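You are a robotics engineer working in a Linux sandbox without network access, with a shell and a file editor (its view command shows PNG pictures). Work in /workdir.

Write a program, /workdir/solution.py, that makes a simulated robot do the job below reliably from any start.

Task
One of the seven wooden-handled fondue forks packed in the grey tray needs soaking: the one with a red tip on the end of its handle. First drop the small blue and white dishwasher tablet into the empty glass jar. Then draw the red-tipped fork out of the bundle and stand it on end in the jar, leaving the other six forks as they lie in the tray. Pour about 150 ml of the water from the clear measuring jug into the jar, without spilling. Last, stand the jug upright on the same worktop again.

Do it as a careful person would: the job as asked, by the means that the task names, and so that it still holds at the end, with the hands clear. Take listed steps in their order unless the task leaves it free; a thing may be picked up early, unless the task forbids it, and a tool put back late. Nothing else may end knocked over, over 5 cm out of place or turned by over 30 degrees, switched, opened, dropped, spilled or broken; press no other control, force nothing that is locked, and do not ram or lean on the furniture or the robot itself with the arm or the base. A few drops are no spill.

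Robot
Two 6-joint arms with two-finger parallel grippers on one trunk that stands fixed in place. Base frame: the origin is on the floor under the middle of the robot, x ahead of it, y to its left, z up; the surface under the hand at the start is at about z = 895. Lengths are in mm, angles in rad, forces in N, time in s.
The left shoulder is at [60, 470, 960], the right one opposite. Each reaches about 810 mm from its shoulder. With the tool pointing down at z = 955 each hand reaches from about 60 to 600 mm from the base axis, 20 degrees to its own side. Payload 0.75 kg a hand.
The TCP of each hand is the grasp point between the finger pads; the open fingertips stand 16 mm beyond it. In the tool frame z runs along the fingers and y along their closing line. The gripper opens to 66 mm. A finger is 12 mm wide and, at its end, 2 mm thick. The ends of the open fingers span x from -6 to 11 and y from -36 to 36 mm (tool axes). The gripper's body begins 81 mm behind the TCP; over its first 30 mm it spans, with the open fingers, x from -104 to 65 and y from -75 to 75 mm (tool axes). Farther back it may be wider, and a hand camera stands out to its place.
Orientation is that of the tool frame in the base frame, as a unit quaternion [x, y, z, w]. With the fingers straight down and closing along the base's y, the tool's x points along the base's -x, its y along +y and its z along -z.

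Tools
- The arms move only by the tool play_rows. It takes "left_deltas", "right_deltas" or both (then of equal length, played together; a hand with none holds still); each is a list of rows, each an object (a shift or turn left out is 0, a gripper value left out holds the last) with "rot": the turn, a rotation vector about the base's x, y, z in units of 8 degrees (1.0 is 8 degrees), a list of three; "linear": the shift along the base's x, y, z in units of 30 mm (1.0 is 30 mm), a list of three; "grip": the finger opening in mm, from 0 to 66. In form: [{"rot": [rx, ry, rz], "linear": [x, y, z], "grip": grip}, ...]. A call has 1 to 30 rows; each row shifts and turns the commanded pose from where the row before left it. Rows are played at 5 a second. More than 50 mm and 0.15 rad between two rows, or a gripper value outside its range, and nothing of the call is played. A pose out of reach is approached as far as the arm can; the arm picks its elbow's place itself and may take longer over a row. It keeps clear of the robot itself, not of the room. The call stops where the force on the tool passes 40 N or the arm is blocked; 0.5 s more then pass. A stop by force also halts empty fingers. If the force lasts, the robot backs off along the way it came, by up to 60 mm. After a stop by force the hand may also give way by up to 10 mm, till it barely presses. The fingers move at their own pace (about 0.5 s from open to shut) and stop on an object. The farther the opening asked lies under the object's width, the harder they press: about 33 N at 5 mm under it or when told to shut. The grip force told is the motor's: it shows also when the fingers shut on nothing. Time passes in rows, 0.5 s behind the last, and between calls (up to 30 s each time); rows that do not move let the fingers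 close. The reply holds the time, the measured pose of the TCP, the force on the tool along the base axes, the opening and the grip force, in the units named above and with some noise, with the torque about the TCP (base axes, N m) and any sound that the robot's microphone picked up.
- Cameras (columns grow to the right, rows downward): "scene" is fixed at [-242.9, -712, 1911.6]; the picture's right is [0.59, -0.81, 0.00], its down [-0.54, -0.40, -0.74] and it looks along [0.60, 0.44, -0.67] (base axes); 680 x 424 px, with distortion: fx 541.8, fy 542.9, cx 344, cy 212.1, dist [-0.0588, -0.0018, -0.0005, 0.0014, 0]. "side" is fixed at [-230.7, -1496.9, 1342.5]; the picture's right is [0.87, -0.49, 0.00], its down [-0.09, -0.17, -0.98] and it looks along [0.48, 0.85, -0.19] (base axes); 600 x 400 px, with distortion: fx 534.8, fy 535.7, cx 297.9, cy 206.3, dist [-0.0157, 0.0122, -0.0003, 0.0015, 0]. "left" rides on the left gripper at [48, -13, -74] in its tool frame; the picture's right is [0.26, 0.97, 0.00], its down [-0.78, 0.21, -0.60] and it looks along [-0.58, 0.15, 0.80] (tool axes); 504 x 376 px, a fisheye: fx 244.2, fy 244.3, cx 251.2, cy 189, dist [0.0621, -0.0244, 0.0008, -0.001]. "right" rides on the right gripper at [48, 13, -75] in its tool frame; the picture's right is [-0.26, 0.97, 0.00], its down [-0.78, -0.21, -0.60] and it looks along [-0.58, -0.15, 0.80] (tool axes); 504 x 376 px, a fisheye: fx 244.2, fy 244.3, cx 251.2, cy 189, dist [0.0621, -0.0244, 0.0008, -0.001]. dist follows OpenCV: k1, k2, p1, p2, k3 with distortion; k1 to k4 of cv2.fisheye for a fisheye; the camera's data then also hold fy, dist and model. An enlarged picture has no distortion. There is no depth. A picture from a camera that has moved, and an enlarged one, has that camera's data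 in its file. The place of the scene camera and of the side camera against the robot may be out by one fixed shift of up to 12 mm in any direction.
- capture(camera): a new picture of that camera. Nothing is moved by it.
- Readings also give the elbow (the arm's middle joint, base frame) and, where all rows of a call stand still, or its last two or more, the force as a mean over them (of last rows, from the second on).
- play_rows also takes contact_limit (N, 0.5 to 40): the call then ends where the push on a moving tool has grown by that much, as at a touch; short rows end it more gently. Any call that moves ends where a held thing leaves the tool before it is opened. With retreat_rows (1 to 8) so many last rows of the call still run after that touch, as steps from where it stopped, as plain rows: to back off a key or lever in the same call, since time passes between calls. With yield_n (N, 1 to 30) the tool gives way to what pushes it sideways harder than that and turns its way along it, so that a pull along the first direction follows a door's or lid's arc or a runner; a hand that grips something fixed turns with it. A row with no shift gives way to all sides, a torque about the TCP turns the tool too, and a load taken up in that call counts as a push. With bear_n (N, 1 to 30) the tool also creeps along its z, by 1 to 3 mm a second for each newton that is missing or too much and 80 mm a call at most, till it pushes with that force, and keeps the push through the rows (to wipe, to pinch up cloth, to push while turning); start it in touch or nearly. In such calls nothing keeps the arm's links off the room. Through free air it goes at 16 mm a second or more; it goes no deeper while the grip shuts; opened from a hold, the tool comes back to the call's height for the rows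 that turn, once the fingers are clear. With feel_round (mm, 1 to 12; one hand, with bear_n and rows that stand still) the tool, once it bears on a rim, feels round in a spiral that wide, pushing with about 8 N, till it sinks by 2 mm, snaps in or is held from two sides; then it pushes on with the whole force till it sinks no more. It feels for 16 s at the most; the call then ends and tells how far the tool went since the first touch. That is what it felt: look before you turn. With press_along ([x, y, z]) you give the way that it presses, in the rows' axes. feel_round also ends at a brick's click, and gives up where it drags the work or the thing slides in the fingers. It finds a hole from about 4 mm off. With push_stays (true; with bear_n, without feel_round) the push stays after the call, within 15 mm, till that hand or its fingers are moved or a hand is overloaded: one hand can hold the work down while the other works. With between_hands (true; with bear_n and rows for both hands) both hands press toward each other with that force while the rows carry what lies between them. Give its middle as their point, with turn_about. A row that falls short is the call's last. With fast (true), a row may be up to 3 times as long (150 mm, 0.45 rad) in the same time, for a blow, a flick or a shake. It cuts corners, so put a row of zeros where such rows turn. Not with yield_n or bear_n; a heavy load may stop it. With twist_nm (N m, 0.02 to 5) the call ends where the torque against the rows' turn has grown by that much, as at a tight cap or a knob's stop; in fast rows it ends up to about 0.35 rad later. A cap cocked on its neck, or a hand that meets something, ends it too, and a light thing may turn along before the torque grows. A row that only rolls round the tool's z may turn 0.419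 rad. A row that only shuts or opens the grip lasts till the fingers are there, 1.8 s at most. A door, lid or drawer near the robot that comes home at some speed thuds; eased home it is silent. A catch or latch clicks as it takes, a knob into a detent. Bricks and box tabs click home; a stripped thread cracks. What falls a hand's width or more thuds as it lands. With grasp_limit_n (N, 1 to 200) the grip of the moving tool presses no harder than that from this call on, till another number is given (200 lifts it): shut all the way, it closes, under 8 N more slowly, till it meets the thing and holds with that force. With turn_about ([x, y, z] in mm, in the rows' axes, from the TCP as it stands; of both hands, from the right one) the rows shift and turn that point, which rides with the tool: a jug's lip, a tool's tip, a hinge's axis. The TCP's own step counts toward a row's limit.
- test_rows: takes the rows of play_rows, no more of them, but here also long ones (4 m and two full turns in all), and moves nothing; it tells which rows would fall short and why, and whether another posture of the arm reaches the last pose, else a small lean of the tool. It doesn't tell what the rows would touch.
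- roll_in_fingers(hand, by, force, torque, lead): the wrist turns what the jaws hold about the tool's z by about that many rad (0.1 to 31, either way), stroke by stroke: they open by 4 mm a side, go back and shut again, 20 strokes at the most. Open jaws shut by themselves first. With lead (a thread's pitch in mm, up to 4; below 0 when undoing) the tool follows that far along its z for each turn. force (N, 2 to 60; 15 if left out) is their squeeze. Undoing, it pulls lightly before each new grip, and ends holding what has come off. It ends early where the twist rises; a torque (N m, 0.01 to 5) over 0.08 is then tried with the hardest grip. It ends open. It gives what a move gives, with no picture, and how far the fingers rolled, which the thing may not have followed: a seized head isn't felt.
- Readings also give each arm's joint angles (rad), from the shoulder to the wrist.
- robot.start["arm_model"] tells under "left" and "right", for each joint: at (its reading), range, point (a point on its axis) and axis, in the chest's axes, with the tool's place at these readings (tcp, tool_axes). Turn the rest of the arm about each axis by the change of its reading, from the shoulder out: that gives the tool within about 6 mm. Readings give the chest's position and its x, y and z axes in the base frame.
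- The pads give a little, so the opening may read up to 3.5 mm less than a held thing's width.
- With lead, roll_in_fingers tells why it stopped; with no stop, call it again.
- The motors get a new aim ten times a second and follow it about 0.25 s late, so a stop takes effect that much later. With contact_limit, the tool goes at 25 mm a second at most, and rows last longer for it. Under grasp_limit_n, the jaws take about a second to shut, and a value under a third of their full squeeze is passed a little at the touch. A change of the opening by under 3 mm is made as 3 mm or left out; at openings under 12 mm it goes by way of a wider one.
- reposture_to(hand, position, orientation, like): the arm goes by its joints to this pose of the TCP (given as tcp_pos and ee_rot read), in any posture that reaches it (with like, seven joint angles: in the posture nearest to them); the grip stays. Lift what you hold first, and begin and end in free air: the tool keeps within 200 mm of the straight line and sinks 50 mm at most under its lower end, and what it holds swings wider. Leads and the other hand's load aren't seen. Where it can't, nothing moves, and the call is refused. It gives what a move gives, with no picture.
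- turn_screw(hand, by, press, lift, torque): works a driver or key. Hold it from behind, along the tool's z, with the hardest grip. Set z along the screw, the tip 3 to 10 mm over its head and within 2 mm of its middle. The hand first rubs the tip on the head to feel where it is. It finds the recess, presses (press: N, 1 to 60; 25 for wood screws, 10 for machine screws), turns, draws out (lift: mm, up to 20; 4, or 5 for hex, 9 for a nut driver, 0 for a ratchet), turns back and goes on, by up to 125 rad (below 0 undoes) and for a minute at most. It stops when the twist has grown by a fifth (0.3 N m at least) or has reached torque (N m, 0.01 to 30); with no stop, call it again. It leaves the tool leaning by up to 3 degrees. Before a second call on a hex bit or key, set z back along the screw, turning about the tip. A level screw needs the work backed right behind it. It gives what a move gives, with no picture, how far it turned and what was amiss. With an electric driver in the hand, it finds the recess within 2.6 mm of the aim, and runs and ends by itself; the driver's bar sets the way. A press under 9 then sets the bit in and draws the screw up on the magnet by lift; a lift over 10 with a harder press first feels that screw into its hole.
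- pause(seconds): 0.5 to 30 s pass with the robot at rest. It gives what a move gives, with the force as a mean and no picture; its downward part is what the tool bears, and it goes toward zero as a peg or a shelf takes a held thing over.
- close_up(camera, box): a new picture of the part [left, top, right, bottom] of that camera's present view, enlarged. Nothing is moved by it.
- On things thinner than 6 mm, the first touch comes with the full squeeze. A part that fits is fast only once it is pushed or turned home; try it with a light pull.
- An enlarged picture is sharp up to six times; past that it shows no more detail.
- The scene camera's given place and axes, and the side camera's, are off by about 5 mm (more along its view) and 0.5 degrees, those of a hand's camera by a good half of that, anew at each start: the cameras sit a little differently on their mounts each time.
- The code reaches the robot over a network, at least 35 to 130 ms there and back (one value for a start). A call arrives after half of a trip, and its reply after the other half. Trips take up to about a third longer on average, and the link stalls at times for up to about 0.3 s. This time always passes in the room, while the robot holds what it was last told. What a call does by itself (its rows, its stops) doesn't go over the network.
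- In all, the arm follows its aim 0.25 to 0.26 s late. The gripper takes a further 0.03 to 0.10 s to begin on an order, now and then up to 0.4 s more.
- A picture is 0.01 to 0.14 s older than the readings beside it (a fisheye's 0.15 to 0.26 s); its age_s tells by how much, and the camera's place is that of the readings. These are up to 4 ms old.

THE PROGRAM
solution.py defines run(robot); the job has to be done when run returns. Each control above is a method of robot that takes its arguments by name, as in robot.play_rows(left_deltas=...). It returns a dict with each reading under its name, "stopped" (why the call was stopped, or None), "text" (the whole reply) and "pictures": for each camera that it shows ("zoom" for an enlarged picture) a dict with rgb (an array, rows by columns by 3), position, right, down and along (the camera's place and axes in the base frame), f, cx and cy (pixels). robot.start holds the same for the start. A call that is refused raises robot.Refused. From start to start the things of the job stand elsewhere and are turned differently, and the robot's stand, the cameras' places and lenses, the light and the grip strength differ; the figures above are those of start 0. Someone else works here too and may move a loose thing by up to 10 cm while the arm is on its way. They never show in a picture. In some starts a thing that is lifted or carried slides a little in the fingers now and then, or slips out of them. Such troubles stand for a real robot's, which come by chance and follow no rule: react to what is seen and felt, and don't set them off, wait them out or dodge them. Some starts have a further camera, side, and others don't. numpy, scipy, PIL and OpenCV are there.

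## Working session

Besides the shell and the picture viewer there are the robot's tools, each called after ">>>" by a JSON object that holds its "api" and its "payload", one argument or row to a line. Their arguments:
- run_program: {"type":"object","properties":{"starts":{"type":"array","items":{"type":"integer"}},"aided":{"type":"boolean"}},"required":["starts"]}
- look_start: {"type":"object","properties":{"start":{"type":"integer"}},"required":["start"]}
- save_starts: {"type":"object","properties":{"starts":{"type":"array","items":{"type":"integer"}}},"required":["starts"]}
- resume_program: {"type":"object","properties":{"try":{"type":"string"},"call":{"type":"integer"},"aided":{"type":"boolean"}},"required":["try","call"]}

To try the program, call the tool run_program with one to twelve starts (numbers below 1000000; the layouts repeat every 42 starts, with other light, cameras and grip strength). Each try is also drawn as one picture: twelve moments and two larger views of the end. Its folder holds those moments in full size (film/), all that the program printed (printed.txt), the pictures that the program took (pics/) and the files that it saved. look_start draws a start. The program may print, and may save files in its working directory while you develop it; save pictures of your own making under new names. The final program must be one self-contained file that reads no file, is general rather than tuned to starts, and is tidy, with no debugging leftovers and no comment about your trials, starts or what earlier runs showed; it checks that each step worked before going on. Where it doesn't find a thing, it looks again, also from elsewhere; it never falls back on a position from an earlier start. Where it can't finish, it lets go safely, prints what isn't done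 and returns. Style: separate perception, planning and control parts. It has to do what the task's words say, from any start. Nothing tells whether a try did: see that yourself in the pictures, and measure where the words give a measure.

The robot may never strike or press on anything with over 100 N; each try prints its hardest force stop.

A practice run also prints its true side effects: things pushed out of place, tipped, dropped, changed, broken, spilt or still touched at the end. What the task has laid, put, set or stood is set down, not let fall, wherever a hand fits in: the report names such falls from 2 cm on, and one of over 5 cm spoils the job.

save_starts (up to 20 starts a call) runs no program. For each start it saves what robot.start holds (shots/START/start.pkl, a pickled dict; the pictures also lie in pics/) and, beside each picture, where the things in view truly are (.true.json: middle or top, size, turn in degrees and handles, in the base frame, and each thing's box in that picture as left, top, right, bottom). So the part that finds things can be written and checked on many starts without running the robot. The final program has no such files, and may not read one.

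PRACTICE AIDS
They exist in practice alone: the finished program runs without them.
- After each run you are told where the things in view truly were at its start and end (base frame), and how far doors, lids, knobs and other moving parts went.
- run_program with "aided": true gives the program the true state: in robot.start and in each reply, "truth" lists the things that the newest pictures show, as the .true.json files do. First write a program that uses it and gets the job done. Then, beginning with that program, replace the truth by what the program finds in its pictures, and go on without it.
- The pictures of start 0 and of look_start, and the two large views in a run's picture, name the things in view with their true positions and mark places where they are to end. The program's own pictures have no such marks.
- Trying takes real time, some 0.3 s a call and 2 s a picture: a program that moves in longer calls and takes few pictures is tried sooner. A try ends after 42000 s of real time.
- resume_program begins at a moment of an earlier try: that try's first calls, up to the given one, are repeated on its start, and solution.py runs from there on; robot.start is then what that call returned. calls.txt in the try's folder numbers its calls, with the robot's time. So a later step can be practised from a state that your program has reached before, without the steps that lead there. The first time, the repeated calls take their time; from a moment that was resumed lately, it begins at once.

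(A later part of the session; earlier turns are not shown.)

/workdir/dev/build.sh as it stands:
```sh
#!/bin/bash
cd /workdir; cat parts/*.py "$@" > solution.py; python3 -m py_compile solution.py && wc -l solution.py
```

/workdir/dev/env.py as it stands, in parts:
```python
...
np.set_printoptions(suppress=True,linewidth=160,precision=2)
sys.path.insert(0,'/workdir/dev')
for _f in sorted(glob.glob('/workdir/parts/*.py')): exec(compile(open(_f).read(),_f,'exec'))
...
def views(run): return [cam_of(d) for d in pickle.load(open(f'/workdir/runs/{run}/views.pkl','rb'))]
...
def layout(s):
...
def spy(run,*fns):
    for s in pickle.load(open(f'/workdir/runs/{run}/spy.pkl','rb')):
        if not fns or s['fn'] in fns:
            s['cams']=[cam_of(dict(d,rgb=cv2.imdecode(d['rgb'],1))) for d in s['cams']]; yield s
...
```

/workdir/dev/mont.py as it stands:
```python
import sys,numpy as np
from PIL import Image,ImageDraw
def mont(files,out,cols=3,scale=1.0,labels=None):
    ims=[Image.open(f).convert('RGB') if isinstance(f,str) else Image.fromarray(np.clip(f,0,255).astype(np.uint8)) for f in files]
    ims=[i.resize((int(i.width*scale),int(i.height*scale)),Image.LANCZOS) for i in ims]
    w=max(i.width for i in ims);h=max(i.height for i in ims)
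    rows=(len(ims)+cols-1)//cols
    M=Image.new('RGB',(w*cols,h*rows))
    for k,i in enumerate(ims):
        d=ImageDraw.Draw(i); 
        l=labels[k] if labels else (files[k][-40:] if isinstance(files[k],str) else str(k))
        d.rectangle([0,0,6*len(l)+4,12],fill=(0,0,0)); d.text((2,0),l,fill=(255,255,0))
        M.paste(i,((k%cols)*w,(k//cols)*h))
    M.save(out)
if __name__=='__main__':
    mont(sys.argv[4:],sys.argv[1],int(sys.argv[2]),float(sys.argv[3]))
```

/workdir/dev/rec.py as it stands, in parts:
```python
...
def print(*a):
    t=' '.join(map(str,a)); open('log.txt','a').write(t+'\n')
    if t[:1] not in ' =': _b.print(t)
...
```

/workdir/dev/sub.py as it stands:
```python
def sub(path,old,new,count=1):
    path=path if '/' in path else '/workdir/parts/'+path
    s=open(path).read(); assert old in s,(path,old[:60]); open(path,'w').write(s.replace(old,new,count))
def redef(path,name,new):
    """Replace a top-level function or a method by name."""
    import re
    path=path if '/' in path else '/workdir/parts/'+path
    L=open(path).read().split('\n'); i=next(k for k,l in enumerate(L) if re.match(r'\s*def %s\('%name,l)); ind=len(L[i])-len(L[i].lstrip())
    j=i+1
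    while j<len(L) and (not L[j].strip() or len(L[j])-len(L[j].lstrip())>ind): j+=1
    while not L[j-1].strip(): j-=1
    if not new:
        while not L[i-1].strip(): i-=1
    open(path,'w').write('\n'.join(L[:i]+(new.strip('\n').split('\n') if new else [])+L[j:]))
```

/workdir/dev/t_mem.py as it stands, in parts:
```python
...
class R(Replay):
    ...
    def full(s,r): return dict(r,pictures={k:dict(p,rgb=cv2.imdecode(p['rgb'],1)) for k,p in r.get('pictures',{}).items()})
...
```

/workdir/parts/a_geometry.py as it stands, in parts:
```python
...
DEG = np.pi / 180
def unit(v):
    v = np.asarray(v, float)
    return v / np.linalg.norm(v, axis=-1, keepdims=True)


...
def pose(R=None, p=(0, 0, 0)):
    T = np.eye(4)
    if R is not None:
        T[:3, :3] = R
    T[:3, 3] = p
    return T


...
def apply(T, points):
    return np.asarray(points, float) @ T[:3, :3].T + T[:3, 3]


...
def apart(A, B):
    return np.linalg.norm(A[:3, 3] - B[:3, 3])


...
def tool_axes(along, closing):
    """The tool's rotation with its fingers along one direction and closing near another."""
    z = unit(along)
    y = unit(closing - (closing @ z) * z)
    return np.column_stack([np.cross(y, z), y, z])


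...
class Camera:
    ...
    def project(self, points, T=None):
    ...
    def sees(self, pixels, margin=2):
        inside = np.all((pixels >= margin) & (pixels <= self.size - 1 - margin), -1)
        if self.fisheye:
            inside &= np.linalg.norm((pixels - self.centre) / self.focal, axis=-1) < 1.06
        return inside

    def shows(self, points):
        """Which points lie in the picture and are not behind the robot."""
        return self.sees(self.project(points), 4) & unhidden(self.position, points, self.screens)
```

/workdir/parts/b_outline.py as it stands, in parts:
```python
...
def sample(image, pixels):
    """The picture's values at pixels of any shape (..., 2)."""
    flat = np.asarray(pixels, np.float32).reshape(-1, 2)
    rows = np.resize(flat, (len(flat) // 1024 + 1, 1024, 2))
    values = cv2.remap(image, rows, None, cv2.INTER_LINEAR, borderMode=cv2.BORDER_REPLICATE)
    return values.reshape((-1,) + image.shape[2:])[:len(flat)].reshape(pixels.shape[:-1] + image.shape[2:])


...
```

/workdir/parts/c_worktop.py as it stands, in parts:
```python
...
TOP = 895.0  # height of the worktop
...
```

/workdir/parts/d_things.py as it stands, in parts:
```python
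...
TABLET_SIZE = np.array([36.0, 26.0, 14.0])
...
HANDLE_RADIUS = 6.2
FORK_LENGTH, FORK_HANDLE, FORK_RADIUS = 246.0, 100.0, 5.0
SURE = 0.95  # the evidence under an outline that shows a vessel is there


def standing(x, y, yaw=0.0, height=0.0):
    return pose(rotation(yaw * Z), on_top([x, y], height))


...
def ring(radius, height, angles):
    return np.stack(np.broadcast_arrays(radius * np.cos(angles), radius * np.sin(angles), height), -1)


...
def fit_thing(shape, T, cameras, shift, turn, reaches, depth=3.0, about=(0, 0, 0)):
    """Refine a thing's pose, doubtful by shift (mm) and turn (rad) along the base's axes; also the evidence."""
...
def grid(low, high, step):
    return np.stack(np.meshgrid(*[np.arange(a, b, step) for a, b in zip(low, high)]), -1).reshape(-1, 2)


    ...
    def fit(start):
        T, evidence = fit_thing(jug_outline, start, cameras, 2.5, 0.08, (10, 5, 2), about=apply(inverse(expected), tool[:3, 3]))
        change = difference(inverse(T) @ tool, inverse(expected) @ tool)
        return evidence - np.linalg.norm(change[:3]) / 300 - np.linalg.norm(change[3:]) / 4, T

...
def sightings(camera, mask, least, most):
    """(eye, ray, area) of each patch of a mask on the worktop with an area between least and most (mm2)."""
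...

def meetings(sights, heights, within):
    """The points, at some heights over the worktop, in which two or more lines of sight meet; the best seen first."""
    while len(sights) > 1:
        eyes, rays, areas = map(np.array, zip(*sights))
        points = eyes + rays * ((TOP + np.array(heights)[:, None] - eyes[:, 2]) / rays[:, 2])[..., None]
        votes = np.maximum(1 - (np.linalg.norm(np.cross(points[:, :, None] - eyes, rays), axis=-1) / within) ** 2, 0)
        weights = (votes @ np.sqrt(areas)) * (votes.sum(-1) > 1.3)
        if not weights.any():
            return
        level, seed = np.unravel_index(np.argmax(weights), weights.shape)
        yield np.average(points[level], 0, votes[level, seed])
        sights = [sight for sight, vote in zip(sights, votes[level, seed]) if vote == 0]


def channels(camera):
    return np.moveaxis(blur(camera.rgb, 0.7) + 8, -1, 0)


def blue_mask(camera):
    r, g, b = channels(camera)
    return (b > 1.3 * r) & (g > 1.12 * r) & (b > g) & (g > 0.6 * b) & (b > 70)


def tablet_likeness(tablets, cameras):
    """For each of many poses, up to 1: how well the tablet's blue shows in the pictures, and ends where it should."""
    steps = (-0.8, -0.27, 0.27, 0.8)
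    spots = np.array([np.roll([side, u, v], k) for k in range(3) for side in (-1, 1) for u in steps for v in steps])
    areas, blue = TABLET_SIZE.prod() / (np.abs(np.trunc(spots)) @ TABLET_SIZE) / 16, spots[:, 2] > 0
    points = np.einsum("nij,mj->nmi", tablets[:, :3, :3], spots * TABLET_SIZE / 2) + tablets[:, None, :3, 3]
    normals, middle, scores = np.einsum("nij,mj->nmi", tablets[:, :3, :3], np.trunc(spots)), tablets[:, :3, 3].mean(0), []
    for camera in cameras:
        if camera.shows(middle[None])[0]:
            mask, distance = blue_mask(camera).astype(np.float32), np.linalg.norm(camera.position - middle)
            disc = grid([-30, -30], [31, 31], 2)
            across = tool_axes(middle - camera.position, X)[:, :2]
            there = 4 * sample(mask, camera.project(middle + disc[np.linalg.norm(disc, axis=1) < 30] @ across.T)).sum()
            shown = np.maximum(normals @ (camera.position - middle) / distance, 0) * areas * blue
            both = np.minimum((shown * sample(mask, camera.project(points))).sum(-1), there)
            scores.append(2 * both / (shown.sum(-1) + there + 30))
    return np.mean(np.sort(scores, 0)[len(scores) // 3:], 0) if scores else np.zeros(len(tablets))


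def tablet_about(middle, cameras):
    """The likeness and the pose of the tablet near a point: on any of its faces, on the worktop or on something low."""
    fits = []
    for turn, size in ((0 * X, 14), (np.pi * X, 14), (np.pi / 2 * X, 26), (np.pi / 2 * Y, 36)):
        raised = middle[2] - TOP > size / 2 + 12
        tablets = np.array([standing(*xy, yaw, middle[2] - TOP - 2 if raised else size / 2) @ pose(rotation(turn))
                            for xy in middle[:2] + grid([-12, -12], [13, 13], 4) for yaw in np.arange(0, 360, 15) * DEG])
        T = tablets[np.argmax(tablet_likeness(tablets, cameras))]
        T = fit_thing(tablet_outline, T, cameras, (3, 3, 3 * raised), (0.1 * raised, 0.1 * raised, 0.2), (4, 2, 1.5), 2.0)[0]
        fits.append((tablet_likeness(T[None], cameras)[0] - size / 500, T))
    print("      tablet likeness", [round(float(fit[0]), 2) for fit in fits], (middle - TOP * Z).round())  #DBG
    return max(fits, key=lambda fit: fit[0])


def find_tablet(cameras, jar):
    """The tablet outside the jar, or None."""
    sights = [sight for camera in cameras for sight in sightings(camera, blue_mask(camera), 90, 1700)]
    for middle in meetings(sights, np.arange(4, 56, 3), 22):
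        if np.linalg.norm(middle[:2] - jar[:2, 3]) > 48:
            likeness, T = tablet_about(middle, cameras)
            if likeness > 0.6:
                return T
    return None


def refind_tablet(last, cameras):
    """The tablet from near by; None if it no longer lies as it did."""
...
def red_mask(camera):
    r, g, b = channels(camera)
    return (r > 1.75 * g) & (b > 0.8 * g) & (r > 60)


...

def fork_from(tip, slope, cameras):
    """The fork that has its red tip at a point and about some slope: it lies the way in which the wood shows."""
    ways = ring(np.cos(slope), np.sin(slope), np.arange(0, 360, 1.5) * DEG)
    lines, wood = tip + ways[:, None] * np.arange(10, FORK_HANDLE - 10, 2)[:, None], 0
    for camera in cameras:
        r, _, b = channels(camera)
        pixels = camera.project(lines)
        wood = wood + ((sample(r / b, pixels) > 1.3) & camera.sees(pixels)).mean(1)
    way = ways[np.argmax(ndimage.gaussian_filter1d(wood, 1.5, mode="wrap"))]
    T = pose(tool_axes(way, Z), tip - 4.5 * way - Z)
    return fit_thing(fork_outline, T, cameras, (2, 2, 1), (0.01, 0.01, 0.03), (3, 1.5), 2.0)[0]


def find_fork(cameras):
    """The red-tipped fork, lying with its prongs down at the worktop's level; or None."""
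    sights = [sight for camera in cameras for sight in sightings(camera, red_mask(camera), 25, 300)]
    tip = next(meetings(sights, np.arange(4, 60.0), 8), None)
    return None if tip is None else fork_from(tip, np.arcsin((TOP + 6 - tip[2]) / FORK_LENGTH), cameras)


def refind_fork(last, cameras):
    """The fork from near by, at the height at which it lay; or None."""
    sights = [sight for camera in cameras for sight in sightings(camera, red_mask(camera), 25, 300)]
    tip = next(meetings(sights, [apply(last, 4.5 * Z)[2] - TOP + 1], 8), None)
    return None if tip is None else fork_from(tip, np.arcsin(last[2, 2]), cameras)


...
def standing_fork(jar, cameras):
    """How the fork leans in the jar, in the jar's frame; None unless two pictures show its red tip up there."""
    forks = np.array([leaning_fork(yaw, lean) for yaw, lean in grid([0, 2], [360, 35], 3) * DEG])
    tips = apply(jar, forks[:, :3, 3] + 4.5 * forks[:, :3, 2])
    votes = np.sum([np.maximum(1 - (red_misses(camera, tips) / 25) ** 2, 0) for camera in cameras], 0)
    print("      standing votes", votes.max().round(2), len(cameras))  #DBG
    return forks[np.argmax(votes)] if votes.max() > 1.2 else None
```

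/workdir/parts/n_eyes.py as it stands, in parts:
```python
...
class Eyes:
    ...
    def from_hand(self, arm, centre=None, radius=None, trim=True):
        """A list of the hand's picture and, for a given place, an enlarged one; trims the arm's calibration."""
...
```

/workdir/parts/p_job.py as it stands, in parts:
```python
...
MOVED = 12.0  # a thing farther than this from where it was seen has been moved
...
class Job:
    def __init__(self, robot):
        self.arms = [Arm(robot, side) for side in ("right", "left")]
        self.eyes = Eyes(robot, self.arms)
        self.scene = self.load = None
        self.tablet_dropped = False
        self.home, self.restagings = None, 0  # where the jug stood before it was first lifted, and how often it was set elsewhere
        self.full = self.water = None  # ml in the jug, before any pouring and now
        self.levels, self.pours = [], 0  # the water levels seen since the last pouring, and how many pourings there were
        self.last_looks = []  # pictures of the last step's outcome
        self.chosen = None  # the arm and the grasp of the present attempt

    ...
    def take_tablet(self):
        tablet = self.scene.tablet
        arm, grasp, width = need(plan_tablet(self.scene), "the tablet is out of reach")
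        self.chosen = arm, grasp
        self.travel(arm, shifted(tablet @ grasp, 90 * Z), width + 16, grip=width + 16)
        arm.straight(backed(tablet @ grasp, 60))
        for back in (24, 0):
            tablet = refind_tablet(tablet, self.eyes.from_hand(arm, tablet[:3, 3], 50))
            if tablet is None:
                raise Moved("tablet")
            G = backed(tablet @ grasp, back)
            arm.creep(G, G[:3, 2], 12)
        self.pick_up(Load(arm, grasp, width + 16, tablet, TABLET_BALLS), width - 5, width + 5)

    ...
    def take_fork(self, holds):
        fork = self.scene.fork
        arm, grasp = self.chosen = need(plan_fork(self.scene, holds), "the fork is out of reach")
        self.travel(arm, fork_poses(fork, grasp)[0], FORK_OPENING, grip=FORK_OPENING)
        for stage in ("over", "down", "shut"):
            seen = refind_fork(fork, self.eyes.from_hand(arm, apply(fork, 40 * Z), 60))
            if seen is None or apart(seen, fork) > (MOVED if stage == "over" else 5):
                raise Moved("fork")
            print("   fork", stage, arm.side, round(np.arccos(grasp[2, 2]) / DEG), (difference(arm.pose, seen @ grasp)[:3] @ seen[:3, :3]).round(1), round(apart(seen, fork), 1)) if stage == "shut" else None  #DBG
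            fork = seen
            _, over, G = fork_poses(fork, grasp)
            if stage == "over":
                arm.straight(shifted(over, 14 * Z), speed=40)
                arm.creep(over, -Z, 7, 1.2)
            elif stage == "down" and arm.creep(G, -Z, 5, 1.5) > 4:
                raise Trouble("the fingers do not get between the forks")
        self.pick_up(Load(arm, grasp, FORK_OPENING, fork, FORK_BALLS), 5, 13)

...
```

View /workdir/out/m.png

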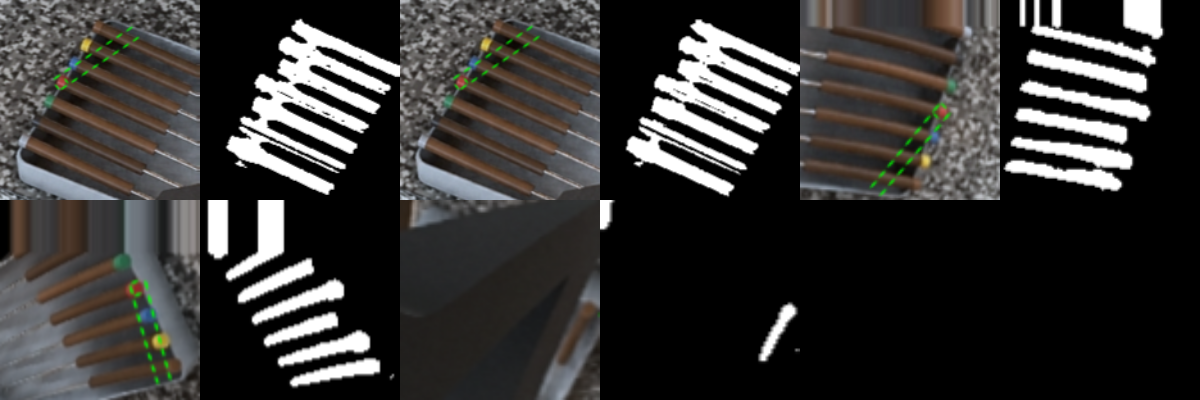

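```bash
cd /workdir; export OMP_NUM_THREADS=1; cat > /tmp/e.py <<'E'
import sys; sys.path.insert(0,'/workdir/dev')
from sub import *
f='parts/d_things.py'
redef(f,'fork_from','''def fork_from(tip, slopes, cameras):
    """The fork with its red tip at a point: it lies the way, at one of some slopes, in which a strip of wood shows."""
    ways = np.array([ring(np.cos(slope), np.sin(slope), np.arange(0, 360, 1.5) * DEG) for slope in slopes])
    lines, wood = tip + ways[..., None, :] * np.arange(10, FORK_HANDLE - 10, 3)[:, None], np.zeros(ways.shape[:2])
    for camera in cameras:
        r, _, b = channels(camera)
        aside = 8 * unit(np.cross(ways, tip - camera.position))[..., None, :]
        pixels = camera.project([lines, lines + aside, lines - aside])
        middle, *flanks = sample(np.clip(r - 1.15 * b, 0, 30), pixels)
        wood += ((middle - 0.4 * sum(flanks)) * camera.sees(pixels).all(0)).mean(-1)
    wood = ndimage.gaussian_filter1d(wood, 1.5, mode="wrap")
    print("      wood", wood.max(1).round())  #DBG
    way = ways.reshape(-1, 3)[np.argmax(wood * np.r_[1, np.full(len(slopes) - 1, 0.8)][:, None])]
    T = pose(tool_axes(way, Z), tip - 4.5 * way - Z)
    return fit_thing(fork_outline, T, cameras, (2, 2, 1), (0.01, 0.01, 0.03), (3, 1.5), 2.0)[0]
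''')
redef(f,'find_fork','''def find_fork(cameras):
    """The red-tipped fork where it lies, most likely with its prongs down at the worktop's level; or None."""
    sights = [sight for camera in cameras for sight in sightings(camera, red_mask(camera), 25, 300)]
    tip = next(meetings(sights, np.arange(4, 60.0), 8), None)
    return None if tip is None else fork_from(tip, np.arcsin((TOP + np.array([6, 30, 55]) - tip[2]) / FORK_LENGTH), cameras)
''')
sub(f,'fork_from(tip, np.arcsin(last[2, 2]), cameras)','fork_from(tip, [np.arcsin(last[2, 2])], cameras)')
E
python3 /tmp/e.py; cat >> dev/env.py <<'E'
def all_looks(*pats):
    """(name, start, cameras) of recorded look-overs."""
    for p in pats or ('018','032','033','034'):
        for d in sorted(glob.glob(f'/workdir/runs/{p}*')):
            run=d.split('/')[-1]; s=int(run.split('start')[1])
            if os.path.exists(d+'/views.pkl'): yield run,s,views(run)
            elif os.path.exists(d+'/spy.pkl'):
                for x in spy(run,'find_vessels'): yield run+':%d'%x['i'],s,x['cams']
E
cat > dev/t_find2.py <<'E'
exec(open('/workdir/dev/env.py').read())
import io,contextlib
for name,s,cams in all_looks(*sys.argv[1:]):
    L=layout(s); o=io.StringIO()
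    with contextlib.redirect_stdout(o): F=find_fork(cams)
    print(name,len(cams),None if F is None else ((F[:3,3]-[*L['fork'],895]).round(1).tolist(),round(np.arctan2(F[1,2],F[0,2])/DEG,1),round(np.arcsin(F[2,2])/DEG,1)),o.getvalue().strip(),flush=True)
E
python3 dev/t_find2.py | sed 's/np.float64//g'
```

```text
018_start129 12 ([-0.8, 124.9, 38.2], (-89.8), (-7.0)) wood [137. 127. 108.]
018_start176 14 ([2.2, 127.4, 37.7], (-89.7), (-7.2)) wood [200. 187. 143.]
018_start227 14 ([-0.8, 122.9, 38.2], (-90.2), (-7.0)) wood [94. 89. 83.]
018_start273 12 ([-1.0, 125.1, 35.0], (-89.8), (-6.9)) wood [54. 53. 50.]
018_start317 12 ([-0.1, 125.0, 38.1], (-89.5), (-7.1)) wood [77. 74. 69.]
018_start361 12 ([-1.8, 123.2, 37.2], (-89.6), (-7.1)) wood [86. 85. 83.]
018_start409 12 ([-0.4, 121.1, 36.9], (-89.4), (-7.4)) wood [153. 124.  72.]
018_start42 12 ([0.6, 122.9, 37.6], (-89.7), (-7.3)) wood [160. 145. 119.]
018_start459 14 ([0.1, 123.1, 37.6], (-89.7), (-7.1)) wood [126. 123. 113.]
018_start85 14 ([-0.1, 126.9, 37.2], (-90.2), (-6.9)) wood [123. 116. 107.]
032_start1055:25 12 ([0.9, 125.7, 36.5], (-90.0), (-6.9)) wood [96. 91. 83.]
032_start1055:100 13 ([0.7, 125.6, 37.4], (-90.1), (-7.1)) wood [116. 109.  97.]
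032_start1055:186 13 ([222.4, 37.6, 58.8], (131.5), (-13.5)) wood [52. 52. 53.]
032_start1055:312 12 ([222.7, 37.7, 58.1], (131.9), (-13.0)) wood [54. 54. 55.]
033_start1095:25 12 ([-0.4, 124.8, 36.9], (-89.7), (-7.2)) wood [163. 141.  93.]
033_start1095:83 12 ([-0.5, 124.8, 36.9], (-89.7), (-7.1)) wood [167. 144. 100.]
033_start1095:110 20 ([-0.4, 125.1, 37.0], (-89.5), (-7.3)) wood [269. 236. 181.]
034_start1098:25 12 ([0.4, 125.0, 37.3], (-89.5), (-7.1)) wood [97. 95. 84.]
034_start1098:83 12 ([0.3, 124.9, 37.1], (-89.4), (-7.1)) wood [94. 91. 79.]
034_start1098:160 13 ([0.6, 124.9, 37.2], (-90.0), (-6.9)) wood [94. 91. 79.]
034_start1098:227 12 ([201.0, 108.0, 8.3], (-145.4), (9.3)) wood [125. 188. 213.]
034_start1098:260 12 ([201.2, 108.0, 7.9], (-145.5), (9.6)) wood [117. 179. 211.]
034_start1098:293 12 ([201.1, 108.0, 7.9], (-145.5), (9.8)) wood [119. 183. 214.]
034_start1101:25 12 ([2.0, 125.7, 36.4], (-89.9), (-7.4)) wood [108.  92.  57.]
034_start1101:83 12 ([2.0, 125.7, 36.9], (-89.9), (-7.8)) wood [102.  88.  66.]
034_start1101:110 20 ([2.0, 126.1, 36.9], (-89.8), (-7.8)) wood [195. 173. 134.]
034_start1101:182 13 ([1.9, 125.7, 36.8], (-89.8), (-7.8)) wood [104.  89.  67.]
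034_start1101:244 12 None 
034_start1101:271 20 None 
034_start1104:25 12 ([-1.0, 124.8, 37.7], (-89.7), (-7.1)) wood [72. 67. 63.]
034_start1104:97 12 ([-1.1, 124.9, 37.6], (-89.7), (-7.1)) wood [70. 65. 62.]
034_start1104:171 13 ([-0.9, 125.1, 37.1], (-89.8), (-6.9)) wood [70. 66. 62.]
034_start1104:236 12 ([-2.8, 125.6, 37.5], (-89.6), (-7.1)) wood [71. 67. 63.]
034_start1104:319 13 ([230.7, 109.1, 59.2], (136.4), (-12.0)) wood [44. 43. 43.]
034_start1107:25 12 ([-0.8, 119.9, 37.7], (-89.4), (-7.2)) wood [132. 122. 106.]
034_start1107:79 12 ([-0.2, 119.6, 37.6], (-89.9), (-7.1)) wood [171. 160. 138.]
034_start1107:147 13 ([-0.3, 119.9, 37.6], (-89.5), (-7.1)) wood [173. 161. 137.]
034_start1107:209 12 ([-1.0, 120.5, 37.9], (-89.7), (-7.1)) wood [172. 161. 136.]
034_start1107:296 13 ([319.1, 36.7, 59.4], (125.0), (-12.4)) wood [51. 50. 49.]
034_start1110:27 14 ([-0.4, 123.8, 37.3], (-89.5), (-7.0)) wood [137. 131. 115.]
034_start1110:84 14 ([-0.5, 123.9, 37.5], (-89.3), (-7.1)) wood [159. 150. 129.]
034_start1110:160 15 ([-0.3, 123.8, 37.6], (-89.6), (-7.4)) wood [157. 149. 129.]
034_start1110:228 14 ([-0.8, 123.4, 37.2], (-90.0), (-7.1)) wood [161. 151. 134.]
034_start1110:287 14 ([-1.2, 123.5, 37.5], (-89.6), (-7.4)) wood [158. 150. 131.]
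034_start1110:378 15 ([233.8, 105.6, 57.9], (125.3), (-12.4)) wood [79. 79. 86.]
```

```bash
cd /workdir; export OMP_NUM_THREADS=1; grep -h "standing votes" runs/03[234]*/log.txt | awk '{print $3}' | sort -n | uniq -c | tr '\n' ';'; cat > /tmp/e.py <<'E'
import sys; sys.path.insert(0,'/workdir/dev')
from sub import *
f='parts/d_things.py'
redef(f,'meetings','''def meetings(sights, heights, within):
    """The points in which two or more lines of sight meet, the best seen first.

    They lie at one of some heights over the worktop; at the first, unless the lines tell otherwise.
    """
    heights = np.array(heights, float)[:, None]
    while len(sights) > 1:
        eyes, rays, areas = map(np.array, zip(*sights))
        points = eyes + rays * ((TOP + heights - eyes[:, 2]) / rays[:, 2])[..., None]
        votes = np.maximum(1 - (np.linalg.norm(np.cross(points[:, :, None] - eyes, rays), axis=-1) / within) ** 2, 0)
        weights = (votes @ np.sqrt(areas)) * (votes.sum(-1) > 1.3) * (1 - np.abs(heights - heights[0]) / 1000)
        if not weights.any():
            return
        level, seed = np.unravel_index(np.argmax(weights), weights.shape)
        yield np.average(points[level], 0, votes[level, seed])
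        sights = [sight for sight, vote in zip(sights, votes[level, seed]) if vote == 0]
''')
sub(f,'meetings(sights, np.arange(4, 60.0), 8)','meetings(sights, [TRAY_RIM + 6, *range(4, 60)], 8)')
sub(f,'FORK_LENGTH, FORK_HANDLE, FORK_RADIUS = 246.0, 100.0, 5.0\n','FORK_LENGTH, FORK_HANDLE, FORK_RADIUS = 246.0, 100.0, 5.0\nTRAY_RIM = 30.0\n')
redef(f,'tablet_likeness','''def tablet_likeness(tablets, cameras):
    """For each of many poses, up to 1: how well the tablet's blue, and its white where that faces up, fit the pictures."""
    steps = (-0.8, -0.27, 0.27, 0.8)
    spots = np.array([np.roll([side, u, v], k) for k in range(3) for side in (-1, 1) for u in steps for v in steps])
    areas = TABLET_SIZE.prod() / (np.abs(np.trunc(spots)) @ TABLET_SIZE) / 16
    points, normals = [np.einsum("nij,mj->nmi", tablets[:, :3, :3], v) for v in (spots * TABLET_SIZE / 2, np.trunc(spots))]
    blue, white = spots[:, 2] > 0, (spots[:, 2] < 0) & (normals[..., 2] > 0.7)
    middle, disc, scores = tablets[:, :3, 3].mean(0), grid([-34, -34], [35, 35], 2), []
    for camera in cameras:
        if camera.shows(middle[None])[0]:
            pixels, mask = camera.project(points + tablets[:, None, :3, 3]), blue_mask(camera).astype(np.float32)
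            around = middle + disc[np.linalg.norm(disc, axis=1) < 34] @ tool_axes(middle - camera.position, X)[:, :2].T
            all_blue = 4 * sample(mask, camera.project(around)).sum()
            shown = np.maximum(normals @ unit(camera.position - middle), 0) * areas
            found = np.minimum((shown * blue * sample(mask, pixels)).sum(-1), all_blue)
            found += (shown * white * sample(np.clip((channels(camera).min(0) - 140) / 30, 0, 1) * (1 - mask), pixels)).sum(-1)
            scores.append(2 * found / ((shown * (blue + 2 * white)).sum(-1) + all_blue + 30))
    return np.mean(np.sort(scores, 0)[len(scores) // 3:], 0) if scores else np.zeros(len(tablets))
''')
redef(f,'find_tablet','''def find_tablet(cameras, jar):
    """The tablet outside the jar, or None."""
    sights = [sight for camera in cameras for sight in sightings(camera, blue_mask(camera), 70, 1700)]
    fits = [tablet_about(middle, cameras) for middle in meetings(sights, [11, *range(4, 56, 3)], 22)
            if np.linalg.norm(middle[:2] - jar[:2, 3]) > 48]
    likeness, T = max(fits, key=lambda fit: fit[0], default=(0, None))
    return T if likeness > 0.6 else None
''')
f='parts/p_job.py'
sub(f,'''            tablet = refind_tablet(tablet, self.eyes.from_hand(arm, tablet[:3, 3], 50))
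            if tablet is None:
''','''            cameras = self.eyes.from_hand(arm, tablet[:3, 3], 50)
            tablet = refind_tablet(tablet, cameras)
            if tablet is None:
                self.last_looks = cameras[:1]
''')
sub(f,'''            seen = refind_fork(fork, self.eyes.from_hand(arm, apply(fork, 40 * Z), 60))
            if seen is None or apart(seen, fork) > (MOVED if stage == "over" else 5):
''','''            cameras = self.eyes.from_hand(arm, apply(fork, 40 * Z), 60)
            seen = refind_fork(fork, cameras)
            if seen is None or apart(seen, fork) > (MOVED if stage == "over" else 5) or seen[:3, 2] @ fork[:3, 2] < 0.98:
                self.last_looks = cameras[:1]
''')
sub(f,"self.last_looks = []  # pictures of the last step's outcome","self.last_looks = []  # pictures from near by of how the last step ended")
E
python3 /tmp/e.py; cat > dev/t_find3.py <<'E'
exec(open('/workdir/dev/env.py').read())
import io,contextlib,time
for name,s,cams in all_looks(*sys.argv[1:]):
    if int((name+':0').split(':')[1])>125: continue
    L=layout(s); o=io.StringIO(); t=time.time()
    with contextlib.redirect_stdout(o): F=find_tablet(cams,standing(*L['jar']))
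    print(name,len(cams),None if F is None else ((F[:3,3]-[*L['tablet'][:2],895]).round(1).tolist(),F[2,:3].round().tolist()),'%.0fs'%(time.time()-t),o.getvalue().replace('      tablet likeness','').replace('\n',';')[:130],flush=True)
E
python3 dev/t_find3.py 018_start1 033 034; python3 - <<'E'
exec(open('/workdir/dev/env.py').read())
for run in ('034_start1098','034_start1101'):
    for s in spy(run,'refind_tablet'): refind_tablet(s['args'][0],s['cams'])
E
```

```text
     40 0.0;      3 0.04;      1 0.05;      1 0.06;      2 0.1;      2 0.11;      2 0.12;      1 0.13;      1 0.14;      1 0.4;      1 0.47;      1 0.48;      2 0.49;      1 0.77;      1 0.82;      4 0.84;      3 0.99;      2 1.0;      1 1.03;      1 1.2;      1 3.99;      1 4.99;      3 5.91;      1 5.92;      1 5.98;      1 6.9;      1 6.95;      1 6.99;      1 7.86;      1 7.95;      1 7.96;      1 8.86;      1 8.93;      1 8.94;018_start129 12 ([-2.1, 0.5, 7.0], [0.0, 0.0, 1.0]) 4s  [0.9, 0.04, 0.51, 0.51] [295. 117.  11.]; [0.2, -0.02, 0.17, 0.17] [340.  21.  28.]; [0.06, 0.38, 0.31, 0.24] [ 581. -421.   55.]
018_start176 14 ([1.9, 4.4, 7.0], [0.0, 0.0, 1.0]) 4s  [0.87, 0.07, 0.46, 0.41] [365. 253.  11.]; [0.19, 0.03, 0.14, 0.09] [393. 202.  34.]; [0.12, 0.25, 0.2, 0.18] [ 640. -369.   55.]
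033_start1095:25 12 ([0.3, -0.4, 7.0], [0.0, 0.0, 1.0]) 4s  [0.9, 0.1, 0.53, 0.66] [297. 117.  11.]; [0.18, 0.05, 0.16, 0.19] [341.  25.  34.]; [0.11, 0.16, 0.22, 0.16] [ 680. -432.    4.];
033_start1095:83 12 None 2s  [0.21, 0.09, 0.13, 0.18] [342.  25.  34.];
033_start1095:110 20 None 4s  [0.21, 0.02, 0.17, 0.14] [341.  26.  34.]; [0.1, 0.28, 0.3, 0.27] [ 585. -415.   55.];
034_start1098:25 12 ([0.3, 0.4, 7.0], [0.0, 0.0, 1.0]) 5s  [0.93, 0.08, 0.63, 0.58] [347.  57.  11.]; [0.12, 0.02, 0.05, 0.13] [ 341. -138.   37.]; [0.12, 0.09, 0.13, 0.1] [ 636. -505.   5
034_start1098:83 12 ([65.7, -82.2, 7.0], [0.0, 0.0, -1.0]) 5s  [0.2, 0.92, 0.46, 0.34] [402. -29.   4.]; [0.12, 0.03, 0.04, 0.08] [ 341. -138.   37.]; [0.11, 0.27, 0.26, 0.26] [ 577. -466.   5
034_start1101:25 12 ([2.8, 0.9, 7.0], [0.0, 0.0, 1.0]) 5s  [0.95, -0.03, 0.45, 0.5] [282. 208.  11.]; [0.14, 0.07, 0.11, 0.15] [342. 153.  37.]; [0.14, 0.22, 0.29, 0.26] [ 679. -433.   11.
034_start1101:83 12 None 2s  [0.18, 0.0, 0.13, 0.12] [342. 153.  37.]; [0.02, 0.34, 0.31, 0.26] [ 590. -417.   55.];
034_start1101:110 20 ([-14.2, -10.8, 13.0], [0.0, 1.0, 0.0]) 5s  [0.17, 0.14, 0.18, 0.16] [343. 152.  34.]; [0.16, 0.33, 0.41, 0.26] [ 586. -418.   55.]; [0.45, 0.16, 0.77, 0.44] [264. 202.  19.
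034_start1104:25 12 ([-1.7, 0.8, 7.0], [0.0, 0.0, 1.0]) 3s  [0.92, 0.01, 0.49, 0.46] [302.  20.  11.]; [0.2, 0.03, 0.19, 0.19] [ 340. -189.   34.]; [0.11, 0.15, 0.16, 0.02] [ 598. -476.   5
034_start1104:97 12 ([-2.9, 2.5, 7.0], [0.0, 0.0, 1.0]) 3s  [0.92, 0.05, 0.47, 0.49] [300.  22.  11.]; [0.2, 0.01, 0.18, 0.19] [ 340. -187.   37.]; [0.09, 0.21, 0.25, 0.23] [ 582. -478.   5
034_start1107:25 12 ([-0.7, -4.5, 7.0], [0.0, 0.0, 1.0]) 5s  [0.91, 0.06, 0.52, 0.45] [383. 144.  11.]; [0.19, 0.01, 0.15, 0.15] [390. -44.  37.]; [0.13, 0.27, 0.23, 0.24] [ 632. -371.   55.
034_start1107:79 12 ([-2.3, -4.0, 7.0], [0.0, 0.0, 1.0]) 6s  [0.9, 0.09, 0.46, 0.44] [381. 144.  11.]; [0.19, 0.04, 0.18, 0.16] [391. -45.  34.]; [0.07, 0.23, 0.28, 0.14] [ 649. -377.   55.]
034_start1110:27 14 ([0.4, -1.3, 7.0], [0.0, 0.0, 1.0]) 5s  [0.92, 0.21, 0.58, 0.58] [292. 134.  11.]; [0.21, 0.05, 0.14, 0.2] [427.  -8.  34.]; [0.06, 0.27, 0.25, 0.19] [ 644. -421.   55.]
034_start1110:84 14 ([10.3, 0.6, 7.0], [0.0, 0.0, 1.0]) 4s  [0.93, 0.1, 0.57, 0.58] [304. 137.  11.]; [0.21, 0.01, 0.15, 0.18] [427.  -8.  34.]; [0.08, 0.22, 0.17, 0.16] [ 630. -420.   55.]
      tablet again [0.95] [ 1.3 -1.5  0.   0.   0.  -1.3]
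      tablet again [0.93] [-0.  -0.5  0.   0.   0.   0.4]
      tablet again [0.97] [ 1.5  0.1  0.   0.   0.  -3.3]
      tablet again [0.95] [-0.2  0.3  0.   0.   0.   2.3]
      tablet again [0.95] [-1.3 -0.   0.   0.   0.  -0.6]
      tablet again [0.92] [0.9 0.2 0.  0.  0.  0.6]
      tablet again [0.95] [ 1.5 -0.5  0.  -0.   0.   4.3]
      tablet again [0.9] [ 0.2 -0.3  0.   0.   0.  -0. ]
```

```bash
cd /workdir; export OMP_NUM_THREADS=1; python3 - <<'E'
import sys; sys.path.insert(0,'/workdir/dev')
from sub import *
sub('d_things.py','votes.max() > 1.2','votes.max() > 2.3')
sub('d_things.py','None unless two pictures show its red tip up there','None unless several pictures show its red tip up there')
E
dev/build.sh dev/rec.py; rm -rf out/parts_032; cp -r parts out/parts_035; rm -f runs/0{08,09,10,11,12,13,14,15,16,17,19,20,21}_*/*.pkl
```

```text
2384 solution.py
```

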